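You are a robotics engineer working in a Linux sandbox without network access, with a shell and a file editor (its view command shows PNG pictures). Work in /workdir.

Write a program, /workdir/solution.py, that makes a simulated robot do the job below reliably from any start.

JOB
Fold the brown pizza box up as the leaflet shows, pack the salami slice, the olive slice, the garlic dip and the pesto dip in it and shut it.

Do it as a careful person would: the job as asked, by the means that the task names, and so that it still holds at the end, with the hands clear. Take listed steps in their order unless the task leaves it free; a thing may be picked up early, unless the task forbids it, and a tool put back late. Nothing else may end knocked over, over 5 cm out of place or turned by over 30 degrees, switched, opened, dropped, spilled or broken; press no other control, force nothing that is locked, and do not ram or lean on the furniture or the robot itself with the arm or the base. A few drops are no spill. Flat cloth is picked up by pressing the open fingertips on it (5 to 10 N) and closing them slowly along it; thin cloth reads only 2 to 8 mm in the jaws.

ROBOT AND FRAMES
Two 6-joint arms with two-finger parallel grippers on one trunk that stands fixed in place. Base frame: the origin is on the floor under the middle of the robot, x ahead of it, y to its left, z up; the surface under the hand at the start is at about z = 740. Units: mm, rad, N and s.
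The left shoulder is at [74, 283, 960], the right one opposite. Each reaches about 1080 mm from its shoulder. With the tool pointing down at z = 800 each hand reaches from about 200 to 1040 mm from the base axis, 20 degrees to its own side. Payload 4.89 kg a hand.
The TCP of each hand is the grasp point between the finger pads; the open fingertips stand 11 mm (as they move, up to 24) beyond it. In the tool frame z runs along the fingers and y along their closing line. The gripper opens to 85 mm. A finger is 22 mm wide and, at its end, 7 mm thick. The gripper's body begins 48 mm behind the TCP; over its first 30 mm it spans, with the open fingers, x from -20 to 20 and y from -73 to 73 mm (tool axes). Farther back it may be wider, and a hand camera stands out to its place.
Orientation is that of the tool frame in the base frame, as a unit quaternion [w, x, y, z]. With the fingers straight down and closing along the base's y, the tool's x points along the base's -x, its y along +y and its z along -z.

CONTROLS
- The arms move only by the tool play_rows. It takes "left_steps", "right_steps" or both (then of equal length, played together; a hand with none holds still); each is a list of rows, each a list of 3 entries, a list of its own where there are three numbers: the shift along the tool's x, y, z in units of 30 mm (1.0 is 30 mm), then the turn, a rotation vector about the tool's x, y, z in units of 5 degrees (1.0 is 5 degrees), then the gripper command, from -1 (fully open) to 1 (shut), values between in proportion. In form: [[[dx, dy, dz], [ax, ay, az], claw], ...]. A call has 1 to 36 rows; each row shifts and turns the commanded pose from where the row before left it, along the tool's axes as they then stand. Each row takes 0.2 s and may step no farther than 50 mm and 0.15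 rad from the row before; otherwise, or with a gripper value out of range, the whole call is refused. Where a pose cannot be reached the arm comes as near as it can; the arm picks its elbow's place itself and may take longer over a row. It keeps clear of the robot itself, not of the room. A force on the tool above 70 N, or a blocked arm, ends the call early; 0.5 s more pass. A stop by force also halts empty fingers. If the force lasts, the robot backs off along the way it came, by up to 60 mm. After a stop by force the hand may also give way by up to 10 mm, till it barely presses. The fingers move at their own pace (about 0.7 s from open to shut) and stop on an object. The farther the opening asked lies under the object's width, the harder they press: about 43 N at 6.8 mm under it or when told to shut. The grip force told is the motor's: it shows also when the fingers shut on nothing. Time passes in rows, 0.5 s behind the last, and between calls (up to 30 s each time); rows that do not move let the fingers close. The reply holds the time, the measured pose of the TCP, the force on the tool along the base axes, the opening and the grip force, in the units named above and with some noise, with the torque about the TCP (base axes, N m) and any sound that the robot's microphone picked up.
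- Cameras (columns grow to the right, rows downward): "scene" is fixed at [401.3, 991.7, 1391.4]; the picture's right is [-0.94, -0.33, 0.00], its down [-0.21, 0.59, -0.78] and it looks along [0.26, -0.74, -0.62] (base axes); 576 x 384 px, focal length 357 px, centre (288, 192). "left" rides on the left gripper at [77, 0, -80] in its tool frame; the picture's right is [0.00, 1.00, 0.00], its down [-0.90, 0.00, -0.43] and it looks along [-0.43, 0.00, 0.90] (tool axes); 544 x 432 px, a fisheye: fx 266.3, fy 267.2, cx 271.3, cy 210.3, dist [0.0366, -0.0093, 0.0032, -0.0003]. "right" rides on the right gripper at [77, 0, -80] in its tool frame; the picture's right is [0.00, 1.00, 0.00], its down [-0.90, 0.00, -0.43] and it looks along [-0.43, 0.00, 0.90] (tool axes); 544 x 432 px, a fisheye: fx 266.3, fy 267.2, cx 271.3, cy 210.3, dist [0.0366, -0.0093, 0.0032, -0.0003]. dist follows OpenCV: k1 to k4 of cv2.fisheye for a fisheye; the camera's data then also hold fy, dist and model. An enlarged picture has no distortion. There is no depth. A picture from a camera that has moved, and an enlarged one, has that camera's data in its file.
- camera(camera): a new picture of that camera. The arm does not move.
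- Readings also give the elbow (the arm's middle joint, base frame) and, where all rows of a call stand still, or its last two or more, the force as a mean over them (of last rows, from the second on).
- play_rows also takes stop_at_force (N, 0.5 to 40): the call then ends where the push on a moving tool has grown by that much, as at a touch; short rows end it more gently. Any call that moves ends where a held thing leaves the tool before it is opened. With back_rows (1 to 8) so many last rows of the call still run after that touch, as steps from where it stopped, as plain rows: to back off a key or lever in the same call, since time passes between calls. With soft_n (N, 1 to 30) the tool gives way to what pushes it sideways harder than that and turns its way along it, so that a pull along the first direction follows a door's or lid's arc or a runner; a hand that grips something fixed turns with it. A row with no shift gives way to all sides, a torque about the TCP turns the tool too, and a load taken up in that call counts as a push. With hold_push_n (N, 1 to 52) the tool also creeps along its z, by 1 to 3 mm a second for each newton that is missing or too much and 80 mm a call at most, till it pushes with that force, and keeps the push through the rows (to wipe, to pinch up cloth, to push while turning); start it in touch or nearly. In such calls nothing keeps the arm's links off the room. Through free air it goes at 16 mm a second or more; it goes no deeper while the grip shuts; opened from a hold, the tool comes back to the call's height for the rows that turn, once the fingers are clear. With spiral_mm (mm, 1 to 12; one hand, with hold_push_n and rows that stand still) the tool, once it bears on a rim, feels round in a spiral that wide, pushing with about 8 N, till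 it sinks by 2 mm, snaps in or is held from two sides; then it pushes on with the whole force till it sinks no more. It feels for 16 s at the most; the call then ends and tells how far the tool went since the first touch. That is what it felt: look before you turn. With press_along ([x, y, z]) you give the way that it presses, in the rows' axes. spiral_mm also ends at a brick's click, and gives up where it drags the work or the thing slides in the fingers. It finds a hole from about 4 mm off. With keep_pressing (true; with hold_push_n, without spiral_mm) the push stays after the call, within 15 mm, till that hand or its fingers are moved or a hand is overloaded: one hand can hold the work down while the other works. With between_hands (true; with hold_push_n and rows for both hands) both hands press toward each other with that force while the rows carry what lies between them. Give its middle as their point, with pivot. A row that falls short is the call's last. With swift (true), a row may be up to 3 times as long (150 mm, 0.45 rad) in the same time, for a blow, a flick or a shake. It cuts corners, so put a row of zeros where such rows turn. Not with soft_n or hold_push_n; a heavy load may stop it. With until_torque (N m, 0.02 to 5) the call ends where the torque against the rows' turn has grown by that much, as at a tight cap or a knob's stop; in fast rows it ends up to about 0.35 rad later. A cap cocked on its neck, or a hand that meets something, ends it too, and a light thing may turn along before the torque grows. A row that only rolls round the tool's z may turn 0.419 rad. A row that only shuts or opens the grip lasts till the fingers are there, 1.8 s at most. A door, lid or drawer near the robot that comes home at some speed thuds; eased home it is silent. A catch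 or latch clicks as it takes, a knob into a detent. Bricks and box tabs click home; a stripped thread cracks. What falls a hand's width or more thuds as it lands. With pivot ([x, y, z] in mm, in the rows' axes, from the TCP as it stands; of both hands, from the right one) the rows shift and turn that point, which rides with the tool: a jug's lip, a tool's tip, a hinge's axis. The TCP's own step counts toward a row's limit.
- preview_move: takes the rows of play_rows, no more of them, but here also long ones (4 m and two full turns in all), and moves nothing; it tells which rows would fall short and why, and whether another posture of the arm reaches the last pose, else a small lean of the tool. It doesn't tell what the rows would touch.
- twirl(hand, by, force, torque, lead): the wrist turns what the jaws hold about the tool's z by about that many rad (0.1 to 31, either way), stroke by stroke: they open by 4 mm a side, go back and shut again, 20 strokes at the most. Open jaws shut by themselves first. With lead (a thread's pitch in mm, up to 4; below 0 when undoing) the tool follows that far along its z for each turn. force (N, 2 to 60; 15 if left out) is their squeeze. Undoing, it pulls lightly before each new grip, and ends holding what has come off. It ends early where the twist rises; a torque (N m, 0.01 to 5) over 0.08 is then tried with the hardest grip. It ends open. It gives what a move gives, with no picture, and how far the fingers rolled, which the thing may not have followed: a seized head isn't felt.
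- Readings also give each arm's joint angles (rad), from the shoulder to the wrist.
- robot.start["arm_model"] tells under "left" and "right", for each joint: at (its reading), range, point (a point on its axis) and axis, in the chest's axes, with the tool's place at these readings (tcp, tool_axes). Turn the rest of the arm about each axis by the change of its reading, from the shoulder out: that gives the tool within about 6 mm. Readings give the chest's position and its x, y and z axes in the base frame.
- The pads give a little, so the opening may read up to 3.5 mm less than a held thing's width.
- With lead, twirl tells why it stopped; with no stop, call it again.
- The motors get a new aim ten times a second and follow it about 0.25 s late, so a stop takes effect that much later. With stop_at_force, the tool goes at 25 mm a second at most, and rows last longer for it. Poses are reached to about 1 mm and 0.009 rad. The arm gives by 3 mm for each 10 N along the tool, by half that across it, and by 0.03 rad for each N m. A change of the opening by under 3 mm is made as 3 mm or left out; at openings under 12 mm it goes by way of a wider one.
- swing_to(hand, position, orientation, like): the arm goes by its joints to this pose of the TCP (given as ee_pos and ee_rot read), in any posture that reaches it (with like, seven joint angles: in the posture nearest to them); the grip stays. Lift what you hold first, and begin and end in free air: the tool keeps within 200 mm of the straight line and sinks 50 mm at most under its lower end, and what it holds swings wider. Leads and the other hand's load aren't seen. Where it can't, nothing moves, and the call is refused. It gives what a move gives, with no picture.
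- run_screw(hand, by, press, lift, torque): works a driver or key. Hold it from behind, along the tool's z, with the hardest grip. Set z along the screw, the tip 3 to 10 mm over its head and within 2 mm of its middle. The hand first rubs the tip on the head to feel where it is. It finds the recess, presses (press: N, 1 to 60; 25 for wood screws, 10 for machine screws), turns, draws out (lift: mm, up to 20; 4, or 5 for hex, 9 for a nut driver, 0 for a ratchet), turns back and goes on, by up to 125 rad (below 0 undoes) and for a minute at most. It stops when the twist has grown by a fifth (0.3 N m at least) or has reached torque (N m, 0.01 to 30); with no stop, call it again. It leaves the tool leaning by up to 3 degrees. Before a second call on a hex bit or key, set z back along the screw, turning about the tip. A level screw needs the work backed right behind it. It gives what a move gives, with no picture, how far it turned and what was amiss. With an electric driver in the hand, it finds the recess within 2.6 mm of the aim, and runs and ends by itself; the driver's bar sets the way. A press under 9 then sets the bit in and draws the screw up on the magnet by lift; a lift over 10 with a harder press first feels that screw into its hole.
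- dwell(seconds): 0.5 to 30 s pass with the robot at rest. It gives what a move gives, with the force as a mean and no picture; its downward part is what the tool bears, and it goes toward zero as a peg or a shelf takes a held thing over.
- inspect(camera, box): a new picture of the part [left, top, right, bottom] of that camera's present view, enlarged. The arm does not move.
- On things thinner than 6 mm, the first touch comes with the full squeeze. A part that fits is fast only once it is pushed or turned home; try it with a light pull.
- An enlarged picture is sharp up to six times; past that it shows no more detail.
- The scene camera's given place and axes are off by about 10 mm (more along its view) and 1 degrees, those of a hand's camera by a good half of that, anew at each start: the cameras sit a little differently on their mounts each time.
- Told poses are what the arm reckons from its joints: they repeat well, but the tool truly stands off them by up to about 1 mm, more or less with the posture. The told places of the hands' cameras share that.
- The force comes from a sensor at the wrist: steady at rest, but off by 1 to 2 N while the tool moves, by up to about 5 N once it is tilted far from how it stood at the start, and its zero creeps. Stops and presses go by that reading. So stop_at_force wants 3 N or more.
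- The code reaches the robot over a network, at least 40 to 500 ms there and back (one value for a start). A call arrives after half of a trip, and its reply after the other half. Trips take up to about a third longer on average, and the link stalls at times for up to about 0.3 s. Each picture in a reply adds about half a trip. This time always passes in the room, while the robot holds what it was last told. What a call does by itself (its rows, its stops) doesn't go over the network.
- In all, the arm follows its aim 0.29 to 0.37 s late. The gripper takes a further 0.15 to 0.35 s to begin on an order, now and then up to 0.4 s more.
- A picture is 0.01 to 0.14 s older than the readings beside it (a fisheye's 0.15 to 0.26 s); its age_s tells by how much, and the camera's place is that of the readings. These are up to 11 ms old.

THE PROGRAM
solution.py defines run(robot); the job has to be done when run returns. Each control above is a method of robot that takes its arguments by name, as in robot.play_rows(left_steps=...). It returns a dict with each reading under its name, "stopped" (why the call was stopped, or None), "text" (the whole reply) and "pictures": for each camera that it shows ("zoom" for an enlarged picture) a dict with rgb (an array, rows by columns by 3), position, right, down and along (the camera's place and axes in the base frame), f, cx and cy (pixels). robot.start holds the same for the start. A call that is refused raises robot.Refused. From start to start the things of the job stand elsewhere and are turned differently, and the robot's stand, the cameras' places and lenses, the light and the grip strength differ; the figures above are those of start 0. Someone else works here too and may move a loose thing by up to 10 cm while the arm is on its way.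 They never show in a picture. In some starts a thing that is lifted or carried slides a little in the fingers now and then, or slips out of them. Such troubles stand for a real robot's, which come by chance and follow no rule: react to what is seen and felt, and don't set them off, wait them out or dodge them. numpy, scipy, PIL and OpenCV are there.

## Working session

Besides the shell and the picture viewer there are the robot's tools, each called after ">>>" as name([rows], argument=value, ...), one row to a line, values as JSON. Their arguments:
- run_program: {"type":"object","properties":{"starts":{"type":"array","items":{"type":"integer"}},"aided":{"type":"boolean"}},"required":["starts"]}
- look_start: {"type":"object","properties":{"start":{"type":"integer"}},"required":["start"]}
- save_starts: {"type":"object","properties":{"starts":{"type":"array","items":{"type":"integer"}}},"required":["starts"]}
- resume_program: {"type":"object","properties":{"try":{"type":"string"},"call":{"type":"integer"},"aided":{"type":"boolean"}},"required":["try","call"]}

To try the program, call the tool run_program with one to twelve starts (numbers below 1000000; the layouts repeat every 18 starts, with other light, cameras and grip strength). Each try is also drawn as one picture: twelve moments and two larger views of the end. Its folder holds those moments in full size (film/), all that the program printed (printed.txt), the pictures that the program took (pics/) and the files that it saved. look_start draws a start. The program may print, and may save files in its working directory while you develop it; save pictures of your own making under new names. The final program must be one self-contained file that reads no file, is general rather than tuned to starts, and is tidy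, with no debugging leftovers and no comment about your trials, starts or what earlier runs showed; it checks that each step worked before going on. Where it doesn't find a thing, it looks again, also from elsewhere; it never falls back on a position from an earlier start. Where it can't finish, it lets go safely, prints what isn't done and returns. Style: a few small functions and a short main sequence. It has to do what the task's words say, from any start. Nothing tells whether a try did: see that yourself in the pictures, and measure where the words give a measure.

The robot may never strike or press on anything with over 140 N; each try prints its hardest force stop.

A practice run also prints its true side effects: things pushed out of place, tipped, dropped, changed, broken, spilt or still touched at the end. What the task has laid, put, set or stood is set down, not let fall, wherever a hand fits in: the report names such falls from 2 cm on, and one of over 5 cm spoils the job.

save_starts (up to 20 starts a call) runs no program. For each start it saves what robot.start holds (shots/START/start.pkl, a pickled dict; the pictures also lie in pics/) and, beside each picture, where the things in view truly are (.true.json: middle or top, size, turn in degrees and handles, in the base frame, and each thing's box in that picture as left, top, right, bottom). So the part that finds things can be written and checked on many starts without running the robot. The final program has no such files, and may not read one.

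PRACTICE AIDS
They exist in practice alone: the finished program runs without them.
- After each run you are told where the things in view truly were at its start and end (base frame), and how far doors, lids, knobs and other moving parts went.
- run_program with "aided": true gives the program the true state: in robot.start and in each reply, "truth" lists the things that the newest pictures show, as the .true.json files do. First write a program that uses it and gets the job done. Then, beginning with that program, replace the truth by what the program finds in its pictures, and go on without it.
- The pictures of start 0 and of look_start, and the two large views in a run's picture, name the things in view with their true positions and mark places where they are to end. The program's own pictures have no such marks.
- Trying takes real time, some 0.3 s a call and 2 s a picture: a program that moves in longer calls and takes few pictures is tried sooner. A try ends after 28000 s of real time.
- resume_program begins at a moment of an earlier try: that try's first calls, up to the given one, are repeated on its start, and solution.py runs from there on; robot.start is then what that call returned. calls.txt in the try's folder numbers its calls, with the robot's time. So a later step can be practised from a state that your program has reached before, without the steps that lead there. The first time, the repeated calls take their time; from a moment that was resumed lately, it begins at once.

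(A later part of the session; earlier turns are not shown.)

```bash
cd /workdir; cat src/a_base.py src/c_look.py
```

```text
"""Folds the pizza box as its leaflet shows, packs the slices and the dips into it and shuts it.

Lengths are in mm and angles in degrees. Most poses are given in the box's frame: its origin is on
the table under the middle of the base, X points away from the robot, Y toward the lid and Z up.
A pose is (TCP, tool axes, opening of the jaws).
"""
import re
from collections import namedtuple
from contextlib import suppress

import cv2
import numpy as np
from scipy.optimize import least_squares
from scipy.spatial.transform import Rotation

LEFT, RIGHT = HANDS = 'left', 'right'
NEAR, FAR = FRONT, BACK = -1, 1
TABLE_Z, FLOOR_Z, BOARD_Z = 740., 743., 750.            # the table, the floor of the box and the serving board
RIGHT_ARM = 60, -420                                    # the middle of the right wrist's round of reach
OPEN = 85.
DOWN = np.diag([-1., 1., -1.])


class Unfinished(Exception):
    """A step has not worked and cannot be put right."""


# ---------------------------------------------------------------- geometry

def vec(*values):
    return np.array(values, float)


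def sin(angle):
    return np.sin(np.radians(angle))


def cos(angle):
    return np.cos(np.radians(angle))


def rot(axis, angle):
    return Rotation.from_euler(axis, angle, degrees=True).as_matrix()


def tool_axes(x, z):
    return np.column_stack([x, np.cross(z, x), z])


def tip_length(opening):
    """How far the fingertips stand beyond the TCP."""
    return np.sqrt(57 ** 2 - (opening / 2 - 5.2) ** 2) - 32.3


def tips_at(point, axes, opening, finger=0):
    """The pose that puts the middle between the fingertips, or one finger's inner edge, at a point."""
    return point - axes @ vec(0, finger * opening / 2, tip_length(opening)), axes, opening


def moved(pose, x=0, y=0, z=0):
    return pose[0] + vec(x, y, z), pose[1], pose[2]


def drawn_back(pose, distance):
    return pose[0] - pose[1][:, 2] * distance, pose[1], pose[2]


def jaws(pose, opening):
    return pose[0], pose[1], opening


# ---------------------------------------------------------------- the arms

class Bot:
    """The robot, with the poses that its hands were last sent to and what is known of the box."""

    def __init__(self, robot):
        self.robot, self.last = robot, robot.start
        self.edge = None                                # x of the table's near edge
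        self.place = np.zeros(3)                        # x, y and yaw of the box
        self.folds = {}                                 # angles of the panels that are not flat
        self.mount = {hand: np.zeros(6) for hand in HANDS}
        self.aim = {hand: self.reading(hand) for hand in HANDS}
        self.gap = {hand: min(OPEN, self.opening(hand)) for hand in HANDS}

    def opening(self, hand):
        return self.last[hand + '_opening']

    def reading(self, hand):
        w, x, y, z = self.last[hand + '_ee_rot']
        return vec(*self.last[hand + '_ee_pos']), Rotation.from_quat([x, y, z, w]).as_matrix()

    def frame(self):
        return vec(*self.place[:2], TABLE_Z), rot('z', self.place[2])

    def to_base(self, pose):
        origin, axes = self.frame()
        return origin + axes @ pose[0], axes @ pose[1], pose[2]

    def to_box(self, pose):
        origin, axes = self.frame()
        return axes.T @ (pose[0] - origin), axes.T @ pose[1], pose[2]

    def pose(self, hand):
        return self.to_box((*self.aim[hand], self.gap[hand]))

    def lag(self, hand):
        """How far a hand stands off the place that it was sent to."""
        return self.reading(hand)[0] - self.aim[hand][0]

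    def rows(self, hand, poses, step, turn):
        """Cuts a path into rows; each comes with the pose, in the base frame, at which it ends."""
        (p0, r0), w0, rows = self.aim[hand], self.gap[hand], []
        for p1, r1, w1 in map(self.to_base, poses):
            twist = Rotation.from_matrix(r0.T @ r1).as_rotvec()
            n = int(np.ceil(max(1, np.linalg.norm(p1 - p0) / step, np.linalg.norm(twist) / turn)))
            axes = [r0 @ Rotation.from_rotvec(twist * i / n).as_matrix() for i in range(n + 1)]
            for i in range(1, n + 1):
                gap = float(np.clip(w0 + (w1 - w0) * i / n, 0, OPEN))
                row = [(axes[i - 1].T @ (p1 - p0) / n / 30).tolist(),
                       (np.degrees(twist) / n / 5).tolist(), 1 - 2 * gap / OPEN]
                rows.append((row, (p0 + (p1 - p0) * i / n, axes[i], gap)))
            p0, r0, w0 = p1, r1, w1
        return rows

    def play(self, rows, **options):
        """Plays one call of rows for each hand in rows; returns how many were left out by a stop."""
        self.last = self.robot.play_rows(
            **{hand + '_steps': [row for row, _ in rows[hand]] for hand in rows}, **options)
        text, left_out = self.last['text'], 0
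        stop = re.search(r'stopped in row (\d+)', text)
        for hand, steps in rows.items():
            left_out = max(0, len(steps) - int(stop[1]) + 1) if stop else 0
            p, axes, self.gap[hand] = steps[-max(1, left_out)][1]
            self.aim[hand] = self.reading(hand) if 'out of reach' in text else (p, axes)
        if self.last['stopped']:
            self.aim = {hand: self.reading(hand) for hand in HANDS}
            if 'passed its limit' in text or 'blocked' in text:
                raise Unfinished('an arm ran into something')
        return left_out

    def path(self, hand, poses, step=40, turn=.13, **options):
        """Moves a hand through poses. Card that springs off the fingers does not end the move."""
        rows = self.rows(hand, poses, step, turn)
        for first in range(0, len(rows), 36):
            call = rows[first:first + 36]
            left_out = self.play({hand: call}, **options)
            if 'held thing left' in self.last['text']:
                rest = rows[first + len(call) - max(1, left_out):]
                return self.path(hand, [self.to_box(pose) for _, pose in rest], 48, .148, **options)
            if self.last['stopped']:
                return

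    def go(self, hand, *poses):
        """Moves a hand through free air and goes on from where it has truly arrived."""
        self.path(hand, poses)
        (p, axes), (aim_p, aim_axes) = self.reading(hand), self.aim[hand]
        if np.linalg.norm(p - aim_p) > 12:
            raise Unfinished(f'the {hand} hand does not reach far enough')
        askew = Rotation.from_matrix(aim_axes.T @ axes).magnitude() > .01
        self.aim[hand] = p, axes if askew else aim_axes

    def touch(self, hand, depth, force):
        """Lowers a hand until it touches; returns whether it did."""
        self.path(hand, [moved(self.pose(hand), z=-depth)], stop_at_force=force)
        return bool(self.last['stopped'])

    def stay(self, hand, rows, opening=None, **options):
        pose = self.pose(hand)
        self.path(hand, [pose if opening is None else jaws(pose, opening)] * rows, **options)

    def dwell(self, seconds):
        self.last = self.robot.dwell(seconds=seconds)

    def rise(self, hand, height):
        """Takes a hand straight up, off whatever it presses on."""
        self.path(hand, [moved(self.pose(hand), z=40)])
        self.aim[hand] = self.reading(hand)[0], self.aim[hand][1]
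        pose = self.pose(hand)
        self.go(hand, moved(pose, z=max(0, height - pose[0][2])))

    def picture(self, hand, *poses):
        """Takes a hand through poses, lets it come to rest and returns what its camera sees."""
        self.go(hand, *poses, *[poses[-1] if poses else self.pose(hand)] * 2)
        return {**self.robot.camera(camera=hand)['pictures'][hand], 'mount': self.mount[hand]}

# ---------------------------------------------------------------- looking and holding

def toward(hand):
    return 1 if hand == LEFT else -1


def view(x, y, z, roll=0, lean=0):
    return vec(x, y, z), rot('z', roll) @ rot('y', -lean) @ DOWN, OPEN


def park(bot, hand):
    bot.rise(hand, 170)
    bot.go(hand, (vec(-80, 230 * toward(hand), 200), *bot.pose(hand)[1:]))


def has_load(bot, hand):
    """Whether the jaws squeeze something as wide as food, by the last reading or a fresh one."""
    if bot.last[hand + '_grasp_force'] < .9:
        bot.dwell(.5)
    return bot.last[hand + '_grasp_force'] >= .9 and 35 < bot.opening(hand) < 49


def let_go(bot, hand):
    """Sets down any food that a hand holds, opens its jaws and takes it away from the work."""
    if has_load(bot, hand):
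        bot.touch(hand, max(0, bot.pose(hand)[0][2] - 20), 3)
    bot.stay(hand, 4, min(OPEN, bot.opening(hand) + 15))
    bot.path(hand, [drawn_back(bot.pose(hand), 40)])
    bot.rise(hand, 170)


def look(bot, hand, wanted=None):
    """Finds the box anew, from other places if need be; returns whether it has the wanted folds."""
    wanted, seen = wanted or {}, False
    over_lid = hand == LEFT and 'back wall' in {**bot.folds, **wanted}
    pose = view(35, 110, 300) if over_lid else view(10, 150, 220) if hand == LEFT else view(10, -140, 200)
    if bot.pose(hand)[0][2] < 100:
        bot.rise(hand, 130)
    here, place, folds = bot.pose(hand), bot.place, bot.folds
    way = [moved(here, z=max(0, 270 - here[0][2]))] if over_lid else []
    for x, y, z in (0, 0, 0), (-50, 25, 10), (-20, 50, 50):
        fit = locate(bot.picture(hand, *way, moved(pose, x, y * toward(hand), z)), place, folds, wanted)
        if fit.good:
            bot.place, bot.folds, seen = fit.place, fit.folds, True
            if all(abs(fit.folds[name] - angle) < 15 for name, angle in wanted.items()):
                return True
        way = []
    if not seen:
        raise Unfinished('the box is not to be seen in the shape that it should have')
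    return False


def pin(bot, hand, opening):
    """Pins the base to the table with two spread fingertips, and has the other hand see that they are on it."""
    axes = rot('x', -25 * toward(hand)) @ rot('z', -90 * toward(hand)) @ DOWN
    pose = tips_at(vec(0, 50 if hand == LEFT else -35, 3), axes, opening)
    for _ in range(3):
        place = bot.place
        bot.go(hand, moved(pose, z=100), moved(pose, z=58))
        on_base = bot.touch(hand, 70, 5) and bot.pose(hand)[0][2] < pose[0][2] + 6
        if on_base:
            bot.stay(hand, 5, hold_push_n=45, keep_pressing=True, press_along=(axes.T @ vec(0, 0, -1)).tolist())
        look(bot, RIGHT if hand == LEFT else LEFT)
        if on_base and np.linalg.norm((bot.place - place)[:2]) < 10:
            return
        bot.rise(hand, 170)
    raise Unfinished('the base cannot be held down')


def make_fold(bot, hand, wanted, fold, *arguments):
    """Makes a fold, looks at it with the same hand and makes it again where it has not taken."""
    for _ in range(3):
        fold(bot, *arguments)
        if look(bot, hand, wanted):
            return
    raise Unfinished(f'the {list(wanted)[-1]} will not stay folded')


# ---------------------------------------------------------------- placing the blank

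def find_blank(bot):
    """Looks for the flat blank from where the left hand starts, and from farther out if need be."""
    start = bot.pose(LEFT)
    for x, y in (0, 0), (80, -40), (80, 80):
        picture = bot.picture(LEFT, moved(start, x, y))
        place = seek_box(picture, vec(*picture['position'][:2], 0) + [200, -50, 0], {})
        fit = fit_box([picture], place, {}, calibrate=True)
        if fit.good:
            bot.place = fit.place
            return
    raise Unfinished('the box is not to be seen')


def calibrate(bot, hand, *views):
    """Learns from several views of the flat blank how a camera sits on its hand; returns the first picture."""
    for _ in range(3):
        pictures = [bot.picture(hand, pose) for pose in views]
        fit = fit_box(pictures, bot.place, {}, calibrate=True)
        fit = fit_box([{**picture, 'mount': fit.mount} for picture in pictures], fit.place, {}, calibrate=True)
        if fit.good:
            bot.place, bot.mount[hand] = fit.place, fit.mount
            return {**pictures[0], 'mount': fit.mount}
        bot.place = seek_box(pictures[-1], bot.place, {})
    raise Unfinished(f'the {hand} camera does not see the blank clearly')


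def carried(bot, pose, goal, shares):
    """The poses of a hand that rides on the box while the box goes to the goal."""
    shift, turn = rot('z', -bot.place[2]) @ vec(*(goal - bot.place)[:2], 0), goal[2] - bot.place[2]
    return [(rot('z', turn * s) @ pose[0] + shift * s, rot('z', turn * s) @ pose[1], pose[2]) for s in shares]


def is_at(bot, goal, distance, angle):
    return np.all(np.abs(goal - bot.place) < [distance, distance, angle])


def drag(bot, goal):
    """Slides the flat blank toward a place with one fingertip of each hand."""
    poses = {LEFT: tips_at(vec(-30, 200, 3), rot('z', -90) @ DOWN, 0),
             RIGHT: tips_at(vec(-60, -130, 3), rot('z', 10) @ rot('y', -25) @ DOWN, 0)}
    for hand in HANDS:
        bot.go(hand, moved(poses[hand], z=80), moved(poses[hand], z=30))
        bot.touch(hand, 40, 4)
    rows = {}
    for hand in HANDS:
        way = carried(bot, moved(bot.pose(hand), z=-4), goal, np.r_[0, 0, np.linspace(0, 1, 14), 1])
        rows[hand] = bot.rows(hand, way + [moved(way[-1], z=z) for z in (10, 40, 80, 120)], 50, .15)
    bot.play(rows)
    bot.place = goal


def place_blank(bot):
    """Brings the blank square to the table's edge, where both hands reach all round it."""
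    find_blank(bot)
    picture = calibrate(bot, LEFT, view(-10, 90, 260, -bot.place[2]), view(0, 170, 220, 90), view(0, 0, 220, -90))
    bot.edge, limit = free_table(picture, bot.place)
    goal = vec(bot.edge + 105, max(limit + 238, 140), 0)
    for attempt in range(6):
        if is_at(bot, goal, 6 + attempt, 1.8 + attempt / 4):
            park(bot, LEFT)
            calibrate(bot, RIGHT, view(0, -160, 220, -90), view(0, -110, 220), view(-60, -30, 220, 90))
            return
        drag(bot, vec(goal[0], max(goal[1], bot.place[1]), 0) if abs(bot.place[2]) > 8 else goal)
        look(bot, LEFT)
    raise Unfinished('the blank cannot be brought within reach')
```

```bash
cd /workdir; cat src/c_steps.py
```

```text
# ---------------------------------------------------------------- folding the tray

def under_edge(bot, hand, pose_at):
    """Sets an open finger on the table beside a flat edge; returns the fingertip's height there."""
    pose = pose_at(0)
    bot.go(hand, moved(pose, z=80), moved(pose, z=7))
    bot.touch(hand, 9, 3)
    return bot.pose(hand)[0][2] - pose[0][2] - 1.5


def fold_side(bot, side):
    """Pushes on the edge of a side until it rises, and bends it over until the crease has set."""
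    axes = rot('y', 4 * side) @ rot('z', -90) @ DOWN

    def at(angle, radius, z=0):
        return tips_at(vec(side * (91.5 + radius * cos(angle)), 15, radius * sin(angle) + z), axes, OPEN, side)

    floor = under_edge(bot, LEFT, lambda z: at(0, 53, z))
    angles = 3, 7, 12, 18, 25, 32, *range(40, 141, 10), 147
    bot.path(LEFT, [at(0, radius, floor) for radius in (49, 46, 43, 42.5)]
             + [at(a, np.interp(a, [30, 60, 90], [42.5, 42, 40])) for a in angles])
    bot.dwell(12)
    bot.path(LEFT, [at(a, 41) for a in (130, 110, 90, 70)] + [at(70, 41, 60)])


def fold_ear(bot, hand, side, end):
    """Sweeps an ear of a standing side inward with the shut fingers."""
    axes = rot('x', 35 if (side, end) == (FAR, FRONT) else 0) @ DOWN

    def at(angle):
        outward, along = vec(side * cos(angle), end * sin(angle), 0), vec(-side * sin(angle), end * cos(angle), 0)
        thickness = np.abs(outward @ axes[:, :2]) @ [11, 7] + 1.5
        return tips_at(vec(side * 92.5, end * 93.3, 10) + 42 * along + thickness * outward, axes, 0)

    bot.go(hand, moved(at(-22), z=65))
    bot.path(hand, [at(a) for a in (-22, *range(-10, 141, 10), 142)])
    bot.dwell(12)
    bot.path(hand, [at(a) for a in range(127, 55, -15)] + [moved(at(60), z=70)])


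def outer_tip(y, z, tilt, opening=OPEN, end=FRONT):
    """The pose with the tip of the finger that is nearer that end of the blank at (y, z)."""
    return tips_at(vec(0, y, z), rot('x', -end * tilt) @ DOWN, opening, end)


def astride(z, opening):
    """The pose with one finger on either side of the front wall."""
    return tips_at(vec(0, -93, z), DOWN, opening)


def crease_wall_top(bot):
    """Lifts the front panel by its edge and pushes on, so that it buckles at the top of the wall."""
    def at(angle):
        radius = 104 - np.interp(angle, [3, 8, 17, 25], [5.5, 4.5, 4, 6])
        tilt = np.interp(angle, [1.5, 5, 12, 20], [4, 12, 30, 45])
        return outer_tip(-96.5 - radius * cos(angle), radius * sin(angle) - .5, tilt)

    floor = under_edge(bot, RIGHT, lambda z: outer_tip(-206, z, 4))
    bot.path(RIGHT, [outer_tip(y, floor, 4) for y in (-201, -198, -195.5, -195)]
             + [at(a) for a in (1.5, 3, 5, 8, 11, 14, 17, 20, 22.5)]
             + [outer_tip(*p) for p in ((-185, 40.5, 45), (-180, 42, 45), (-174, 43, 45), (-166, 43, 38),
                                        (-156, 43, 28), (-144, 43, 18), (-130, 40, 10))], turn=.07)
    bot.path(RIGHT, [outer_tip(-146, 35, 6), outer_tip(-153, 20, 4)]
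             + [outer_tip(y, floor, 4) for y in (-153, -147, -143.5, -142.5)], step=10)
    if bot.lag(RIGHT)[2] > 5:                           # the inner finger rides on the folded edge: ease it down
        bot.path(RIGHT, [outer_tip(-143.5, floor, 5 + i, 75 - 10 * i) for i in (0, 1, 2, 2, 2, 2)], step=2)
        bot.path(RIGHT, [outer_tip(y, floor, 4) for y in (-143.5, -142.5)], step=2)


def standing(angle):
    """The pose with the right hand's outer finger behind the front wall as that rises."""
    radius = np.interp(angle, [40, 90], [46, 38])
    y = -96.5 - radius * cos(angle) - np.interp(angle, [40, 90], [0, 2])
    return outer_tip(y, radius * sin(angle), np.interp(angle, [30, 90], [4, 30]))


def fold_front(bot):
    """Stands the front wall up, rolls the inner wall over the ears and pinches it home."""
    angles = 3, 7, 12, 18, 25, 32, 40, 50, 60, 70, 80, 90
    if bot.folds.get('front wall', 0) < 15:
        crease_wall_top(bot)
    else:
        bot.go(RIGHT, moved(standing(25), z=90))
        angles = angles[4:]
    bot.path(RIGHT, [standing(a) for a in angles] + [outer_tip(-99, 37, 66)])
    rolling = (37, 64, 45), (36, 45, 37), (36, 27, 31), (35, 4, 27), (26, 0, 24)
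    bot.path(RIGHT, [outer_tip(-99, *p) for p in rolling], step=2.5, turn=.05)
    pinch_front(bot)


def pinch_front(bot):
    """Pinches the double wall flat, then lowers the fingers, which drags the tabs into their slots."""
    for _ in range(4):
        bot.path(RIGHT, [outer_tip(-99, 13, 0, 23)] * 2, step=2.5)
        bot.path(RIGHT, [outer_tip(-99, 17, 0, 13)], step=1.2)
        bot.path(RIGHT, [astride(17, 0)] * 14)
        if bot.opening(RIGHT) < 10.8:
            break
    bot.path(RIGHT, [astride(9, 0)] * 6, step=1.5)
    bot.path(RIGHT, [astride(11, 40)] * 4 + [astride(75, 40)])


def seat_front(bot):
    """Presses on the top of the front wall, and pinches it again while it stands too high."""
    pose = tips_at(vec(0, -90, 60), rot('x', 5) @ rot('z', -90) @ DOWN, 0)
    for tries_left in 2, 1, 0:
        bot.go(RIGHT, moved(pose, z=20), pose)
        bot.touch(RIGHT, 15, 4)
        bot.stay(RIGHT, 10, hold_push_n=45)
        height = 60 + bot.reading(RIGHT)[0][2] - bot.to_base(pose)[0][2]
        bot.rise(RIGHT, 120)
        if height < 53.2 or not tries_left:
            return
        bot.go(RIGHT, astride(80, 30), astride(30, 30))
        pinch_front(bot)


def slide_tray(bot, goal):
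    """Takes the tray by its front wall and slides it to the goal."""
    for _ in range(3):
        bot.go(RIGHT, astride(100, 36), astride(60, 36))
        if not bot.touch(RIGHT, 32, 5):
            bot.path(RIGHT, [astride(28, opening) for opening in (25, 15, 3, 3, 3)])
            if 8 < bot.opening(RIGHT) < 12:
                bot.path(RIGHT, carried(bot, bot.pose(RIGHT), goal, np.linspace(0, 1, 9)))
                bot.place = goal
            bot.stay(RIGHT, 4, 36)
        bot.rise(RIGHT, 120)
        look(bot, LEFT)
        if is_at(bot, goal, 10, 3):
            return
    raise Unfinished('the tray cannot be turned on the table')


# ---------------------------------------------------------------- folding the lid

def raise_lid(bot):
    """Gets a finger under the flap where that overhangs the table and lifts lid and back wall as one plate."""
    def at(angle, radius=None):
        radius = radius or np.interp(angle, [14, 30], [263, 251.5])
        tilt = np.interp(angle, [0, 8, 30, 98], [35, 45, 45, -3])
        y, z = 96.5 + radius * cos(angle) + 1.5 * sin(angle), radius * sin(angle) - .5
        return moved(outer_tip(y, z, tilt, end=BACK), x=-45)

    bot.go(LEFT, moved(at(-3, 283), z=120), moved(at(-3, 283), z=40))
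    bot.path(LEFT, [at(-3, 283)] + [at(a) for a in (-3, -1, 1, 3, 5, 8, 11, 14, *range(20, 99, 6))], step=30)
    bot.dwell(12)
    bot.path(LEFT, [at(a) for a in (90, 80, 70, 60, 50, 44)]
             + [moved(outer_tip(327, 222, 35, end=BACK), x=-45), outer_tip(330, 330, 20, end=BACK)])


def lid_axes(angle):
    """The directions up the raised lid and out of its inner face."""
    return vec(0, cos(angle), sin(angle)), vec(0, -sin(angle), cos(angle))


def fold_wing(bot, side):
    """Turns a wing up between the fingers, then pinches it against the lid until the crease has set."""
    def at(lid, angle, reach, opening, slant):
        up, inward = lid_axes(lid)
        out = vec(side, 0, 0) * cos(angle) + inward * sin(angle)
        axes = tool_axes(side * (up * sin(slant) - out * cos(slant)), -up * cos(slant) - out * sin(slant))
        return tips_at(vec(side * 87, 96.5, 1.5) + 195.5 * up + reach * out, axes, opening)

    def fork(angle, opening=0):
        return at(40, angle, 30, opening, 25)

    def pinch(angle, wider=0, out=0):
        half = (180 - angle) / 2
        return at(43, -half, 10 + out - 27 * cos(half), 54 * sin(half) + 3 / cos(half) + wider, 30)

    start = bot.folds.get(f'{SIDE[side]} wing', 0)
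    bot.go(LEFT, (vec(0, 380, 290), rot('x', -45) @ rot('z', -90) @ DOWN, 70),
           drawn_back(fork(start, 70), 90), drawn_back(fork(start, 70), 45))
    bot.path(LEFT, [fork(start, opening) for opening in (70, 55, 40, 25, 10, 0, 0, 0)])
    bot.path(LEFT, [fork(a) for a in np.r_[5:121:7.5, 125] if a > start])
    bot.dwell(6)
    bot.path(LEFT, [fork(a) for a in np.r_[118:65:-7.5]] + [fork(68, 30)] * 3 + [drawn_back(fork(68, 30), 55)])
    bot.path(LEFT, [drawn_back(pinch(67, 16, 40), 55), pinch(67, 16, 40)])
    bot.path(LEFT, [pinch(67, 12, 6), pinch(67)], step=6)
    bot.path(LEFT, [pinch(a) for a in np.r_[75:121:7.5, 127:163:7, [163] * 4]])
    bot.dwell(12)
    bot.path(LEFT, [pinch(a) for a in range(153, 85, -12)] + [pinch(90, 12, 35), drawn_back(pinch(90, 12, 35), 60)])


def fold_flap(bot):
    """Turns the flap up between the fingers until the crease has set."""
    up, inward = lid_axes(40)

    def fork(angle, opening=0):
        out, near = up * cos(angle) + inward * sin(angle), vec(NEAR, 0, 0)
        axes = tool_axes(near * cos(35) - out * sin(35), -out * cos(35) - near * sin(35))
        return tips_at(vec(0, 96.5, 1.5) + 233 * up + 17 * out, axes, opening)

    start = bot.folds.get('flap', 0)
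    bot.go(LEFT, drawn_back(fork(start, 70), 110), drawn_back(fork(start, 70), 50))
    bot.path(LEFT, [fork(start, opening) for opening in (70, 55, 40, 25, 10, 0, 0, 0)])
    bot.path(LEFT, [fork(a) for a in np.r_[5:113:7, 113] if a > start])
    bot.dwell(10)
    bot.path(LEFT, [fork(a) for a in np.r_[106:64:-7]] + [fork(65, 30)] * 3 + [drawn_back(fork(65, 30), 70)])


# ---------------------------------------------------------------- packing

OVER_BOX = view(10, -20, 170, lean=15)


def find_food(bot, food):
    """Looks for a thing beside the box and in it, from one place after another."""
    middle = vec(bot.edge + 220, bot.place[1] - 250, BOARD_Z)
    first, *others = (bot.to_box(moved(view(x, y, 230, lean=lean), *middle))
                      for x, y, lean in ((-150, -80, 8), (10, -80, 8), (-90, -200, 15), (-120, 40, 15)))
    for pose in first, OVER_BOX, *others:
        sight = match_food([bot.picture(RIGHT, pose)], food, middle, 330, np.arange(0, 360, 8), 2)
        if sight.score > food.kind.sure:
            return sight
    raise Unfinished(f'the {food.name} is not to be seen')


def look_closely(bot, food, sight, heading, lean):
    """Makes sure of a thing's place, level and turn from two heights over it."""
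    pose = bot.to_box(grasp(food.kind, sight.foot, heading, lean, food.kind.width + 10))
    pictures = [bot.picture(RIGHT, moved(pose, z=z)) for z in (110, 35)]
    in_box = np.abs(bot.to_box((sight.foot, DOWN, 0))[0]).max() < 90
    yaws = sight.yaw + np.r_[-12:13:3, 168:193:3]
    return best_of(*(match_food(pictures, food, vec(*sight.foot[:2], z), 28, yaws, 1)
                     for z in ([FLOOR_Z] if in_box else [TABLE_Z, BOARD_Z])))


def goal_of(bot, food):
    return Sight(1, bot.to_base((vec(*food.place, FLOOR_Z - TABLE_Z), DOWN, 0))[0], bot.place[2])


def lies_well(bot, food, sight):
    """Whether a thing lies at its place, where the wings and the flap come down clear of it."""
    x, y, _ = np.abs((sight.foot - goal_of(bot, food).foot) @ bot.frame()[1])
    askew = abs(sin(sight.yaw - bot.place[2])) if food.spots else 0
    return sight.score > .8 * food.kind.sure and x + 25 * askew < 5 and y < 9


def within_reach(pose):
    """Whether the right arm gets to a pose in the base frame with its elbow still a little bent."""
    return np.linalg.norm((pose[0] - 255 * pose[1][:, 2])[:2] - RIGHT_ARM) < 905


def grasp(kind, foot, heading, lean, opening):
    """The pose in which the right hand holds a thing that stands on the point foot."""
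    axes = rot('z', heading) @ rot('y', -lean) @ DOWN
    beyond = (kind.grip_z - kind.tip_z) / cos(lean)
    return jaws(tips_at(foot + vec(0, 0, kind.grip_z) + axes[:, 2] * beyond, axes, kind.width), opening)


def bearing_of(foot):
    return np.degrees(np.arctan2(*(foot[:2] - RIGHT_ARM)[::-1]))


def along(line, heading):
    """Of the two directions along a line, the one that is nearer a heading."""
    return heading + (line - heading + 90) % 180 - 90


def plan_grasp(bot, food, sight, swing):
    """A heading and a lean of the hand that serve both to take a thing and to set it down, or None."""
    ahead, goal = bearing_of(sight.foot), goal_of(bot, food)
    for heading in [along(sight.yaw, ahead)] if food.spots else [ahead + swing, ahead]:
        for lean in (15, 20, 24, 28) if food.spots else (15, 20, 24, 28, 32):
            if (within_reach(grasp(food.kind, sight.foot, heading, lean, 0))
                    and within_reach(grasp(food.kind, goal.foot, goal.yaw, lean, 0))):
                return heading, lean
    return None


def pull_closer(bot, food, sight):
    """Hooks the fingertips behind a thing that lies too far out and draws it toward the robot."""
    heading = along(sight.yaw + 90, bearing_of(sight.foot)) if food.spots else bearing_of(sight.foot)
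    out = vec(cos(heading), sin(heading), 0)
    pose = tips_at(sight.foot + 46 * out + vec(0, 0, 12.5), rot('z', heading) @ rot('y', -35) @ DOWN, 30)
    bot.go(RIGHT, moved(bot.to_box(pose), z=70), moved(bot.to_box(pose), z=25))
    if not bot.touch(RIGHT, 25, 4):
        bot.path(RIGHT, [bot.to_box(moved(pose, *(-distance * out))) for distance in (90, 82)], step=8)
    bot.rise(RIGHT, 120)


def take(bot, food, sight, heading, lean):
    """Picks a thing up gently and lifts it higher than the walls; returns whether the hand has it."""
    kind = food.kind
    heading = along(sight.yaw, heading) if food.spots else heading
    pose = bot.to_box(grasp(kind, sight.foot, heading, lean, kind.width + 10))
    bot.go(RIGHT, moved(pose, z=32))
    if bot.touch(RIGHT, 32, 3.5):
        if bot.pose(RIGHT)[0][2] > pose[0][2] + 6:
            return False
        pose = moved(bot.pose(RIGHT), z=3)
    closed = jaws(pose, kind.squeeze)
    bot.path(RIGHT, [jaws(pose, kind.width + 4)] * 3 + [closed] * 4)
    bot.path(RIGHT, [moved(closed, z=15), moved(closed, z=TABLE_Z + 62 - sight.foot[2])], step=15)
    return has_load(bot, RIGHT)


def put(bot, food, lean):
    """Carries the held thing over the wall and sets it down at its place in the box."""
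    _, foot, yaw = goal_of(bot, food)
    pose = bot.to_box(grasp(food.kind, foot, yaw, lean, food.kind.squeeze))
    bot.path(RIGHT, [moved(pose, z=59)], step=25)
    if has_load(bot, RIGHT):
        bot.go(RIGHT, moved(pose, z=28))
        bot.touch(RIGHT, 29, 3)
        bot.stay(RIGHT, 4, food.kind.width + 4)
        bot.rise(RIGHT, 110)


def pack_one(bot, food, may_pull):
    """Moves a thing until it is seen at its place, unless it is out of reach and may not yet be pulled closer."""
    sight, misses = None, 0
    for _ in range(9):
        sight = sight or find_food(bot, food)
        plan = plan_grasp(bot, food, sight, 25 * misses * (-1) ** misses)
        if plan is None:
            if not may_pull:
                return
            pull_closer(bot, food, sight)
            sight = None
            continue
        sight = look_closely(bot, food, sight, *plan)
        if lies_well(bot, food, sight):
            return bot.rise(RIGHT, 130)
        if sight.score > .8 * food.kind.sure and take(bot, food, sight, *plan):
            put(bot, food, plan[1])
            sight = goal_of(bot, food)
        else:
            let_go(bot, RIGHT)
            sight, misses = None, misses + 1
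    raise Unfinished(f'the {food.name} cannot be brought to its place')


# ---------------------------------------------------------------- shutting

def pressing(point, normal, tilt=62, opening=50):
    """The pose with the left hand's inner finger on the outer face of card through a point (y, z)."""
    across, back = vec(cos(tilt), -sin(tilt)), vec(sin(tilt), cos(tilt))
    depth = min((a * across + b * back) @ normal for a, b in ((0, 0), (-6.5, 0), (-13, 6.5)))
    return tips_at(vec(0, *(point + normal * (1.5 - depth))), rot('x', -tilt) @ DOWN, opening, -1)


def behind_lid(angle, distance):
    """Pushes on the lid while it is still in line with the back wall."""
    return pressing(vec(96.5, 1.5) + distance * vec(cos(angle), sin(angle)), vec(sin(angle), -cos(angle)))


def on_lid(slope, distance=36, tilt=62, opening=50):
    """Pushes on the lid while it stands open by slope on the upright back wall."""
    point = vec(96.5, 51.5) + distance * vec(-cos(slope), sin(slope))
    return pressing(point, vec(sin(slope), cos(slope)), tilt, opening)


def on_lid_and_wall(slope):
    """Pushes on the lid with one finger while the other keeps the back wall upright."""
    tilt, opening = min(62, slope + 17), np.interp(slope, [16, 45], [66, 50])
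    for distance in np.arange(34, 80, .25):
        pose = on_lid(slope, distance, tilt, opening)
        if (pose[0] + pose[1] @ vec(0, opening / 2, tip_length(opening)))[1] <= 98:
            break
    return pose


def fence(y, z):
    """The pose with the flanks of the right hand's fingertips at (y, z), facing the front wall."""
    axes = rot('x', 30) @ rot('z', 90) @ DOWN
    return tips_at(vec(0, y, z) + 11 * axes[:, 0], axes, 50)


def tucking(slope, flap, radius=28, wider=0):
    """The pose with the right hand's fingers on lid and flap, bending the flap in to that angle."""
    half, axes = (180 - flap) / 2, rot('x', flap / 2 - slope) @ DOWN
    crease = vec(0, 96.5 - 183 * cos(slope), 51.5 + 183 * sin(slope))
    opening = 2 * (radius * sin(half) + 1.5 * cos(half)) + wider
    return tips_at(crease + axes[:, 2] * (radius * cos(half) - 1.5 * sin(half)), axes, opening)


def swing_lid(bot):
    """The left hand swings the lid over while the right one braces the box."""
    bot.go(RIGHT, fence(-125, 120), fence(-110, 30))
    bot.path(RIGHT, [fence(-94, 30)], step=4)
    start = behind_lid(26, 215)
    bot.go(LEFT, (vec(0, 400, 300), *start[1:]), drawn_back(start, 60))
    bot.path(LEFT, [behind_lid(a, np.interp(a, [50, 88], [215, 88])) for a in np.arange(26, 89, 3.1)]
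             + [on_lid(slope) for slope in range(88, 47, -4)])
    bot.path(LEFT, [on_lid_and_wall(slope) for slope in range(45, 23, -3)])


def grip_crease(bot):
    """Sets the right hand's fingers astride the crease of the flap; returns whether they sit well."""
    for lower in 0, 2, -2:
        bot.path(RIGHT, [drawn_back(tucking(24, 65), 55)])
        bot.path(RIGHT, [drawn_back(tucking(24 - lower, 65), 10), tucking(22, 65)], step=6)
        if bot.opening(RIGHT) < 55 and bot.lag(RIGHT)[2] < 2.5:
            return True
    return False


def shut_lid(bot):
    """Swings the lid over, bends the flap in so that it passes behind the front wall and presses the lid home."""
    swing_lid(bot)
    bot.path(RIGHT, [fence(-150, 110)])
    if grip_crease(bot):
        bot.path(RIGHT, [tucking(22, flap) for flap in (70, 75, 80, 85, 90, 95, 100, 105, 108, 108, 108)]
                 + [tucking(slope, 108) for slope in (20, 18, 16, 14, 12, 10.5, 10.5, 10.5)]
                 + [tucking(9, 100, 25), tucking(7, 92, 20), tucking(5, 88, 14)])
        axes = rot('x', 20) @ DOWN
        bot.path(RIGHT, [moved(bot.pose(RIGHT), z=25), tips_at(vec(0, -55, 85), axes, 0)])
        bot.path(RIGHT, [tips_at(vec(0, -55, 54), axes, 0)], step=4)
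    bot.path(RIGHT, [moved(bot.pose(RIGHT), y=-30, z=100)])
    park(bot, RIGHT)
    bot.path(LEFT, [moved(bot.pose(LEFT), y=30, z=40), moved(bot.pose(LEFT), y=120, z=240)])
    bot.dwell(10)


# ---------------------------------------------------------------- the job

def fold_tray(bot):
    pin(bot, RIGHT, 30)
    for side, name in SIDE.items():
        make_fold(bot, LEFT, {f'{name} side': 82}, fold_side, side)
    park(bot, LEFT)
    park(bot, RIGHT)
    pin(bot, LEFT, 50)
    for side, name in SIDE.items():
        make_fold(bot, RIGHT, {f'{name} front ear': 85}, fold_ear, RIGHT, side, FRONT)
    for _ in range(3):
        make_fold(bot, RIGHT, TRAY, fold_front)
        seat_front(bot)
        if look(bot, RIGHT, TRAY):
            return bot.rise(LEFT, 170)
    raise Unfinished('the tabs of the front wall do not hold')


def fold_lid(bot):
    look(bot, LEFT)
    x, y, _ = bot.place                                 # turned so that the flap overhangs the table's edge
    slide_tray(bot, vec(x - 6, max(y - 82, np.interp(x, [605, 755], [170, 135])), np.interp(x, [605, 755], [14, 20])))
    pin(bot, RIGHT, 50)
    for side, name in SIDE.items():
        make_fold(bot, LEFT, {f'{name} back ear': 85}, fold_ear, LEFT, side, BACK)
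    make_fold(bot, LEFT, {'lid': 1, 'back wall': 37.5}, raise_lid)
    if bot.place[0] < 640:                              # too near the robot for the left arm to get round a wing
        bot.rise(RIGHT, 120)
        slide_tray(bot, vec(655, *bot.place[1:]))
        pin(bot, RIGHT, 50)
    for side, name in SIDE.items():
        make_fold(bot, LEFT, {f'{name} wing': 93}, fold_wing, side)
    make_fold(bot, LEFT, {'flap': 66}, fold_flap)
    bot.rise(RIGHT, 170)


def pack(bot):
    bot.go(LEFT, (vec(35, 250, 330), rot('x', -25) @ DOWN, OPEN))
    for food in FOODS:
        pack_one(bot, food, may_pull=False)
    picture = bot.picture(RIGHT, OVER_BOX)
    for food in FOODS:
        _, foot, yaw = goal_of(bot, food)
        if not lies_well(bot, food, match_food([picture], food, foot, 20, yaw + np.r_[-9:10:3, 171:190:3], 1)):
            pack_one(bot, food, may_pull=True)


def shut(bot):
    park(bot, RIGHT)
    look(bot, LEFT)
    make_fold(bot, RIGHT, SHUT, shut_lid)


def run(robot):
    bot = Bot(robot)
    steps = [(place_blank, 'placing the blank'), (fold_tray, 'folding the tray'), (fold_lid, 'folding the lid'),
             (pack, 'packing the food'), (shut, 'shutting the box')]
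    try:
        while steps:
            steps[0][0](bot)
            steps.pop(0)
    except (Unfinished, robot.Refused) as reason:
        for hand in HANDS:
            with suppress(Unfinished, robot.Refused):
                let_go(bot, hand)
        print(f'Stopped, as {reason}. Not done:', ', '.join(name for _, name in steps))
```

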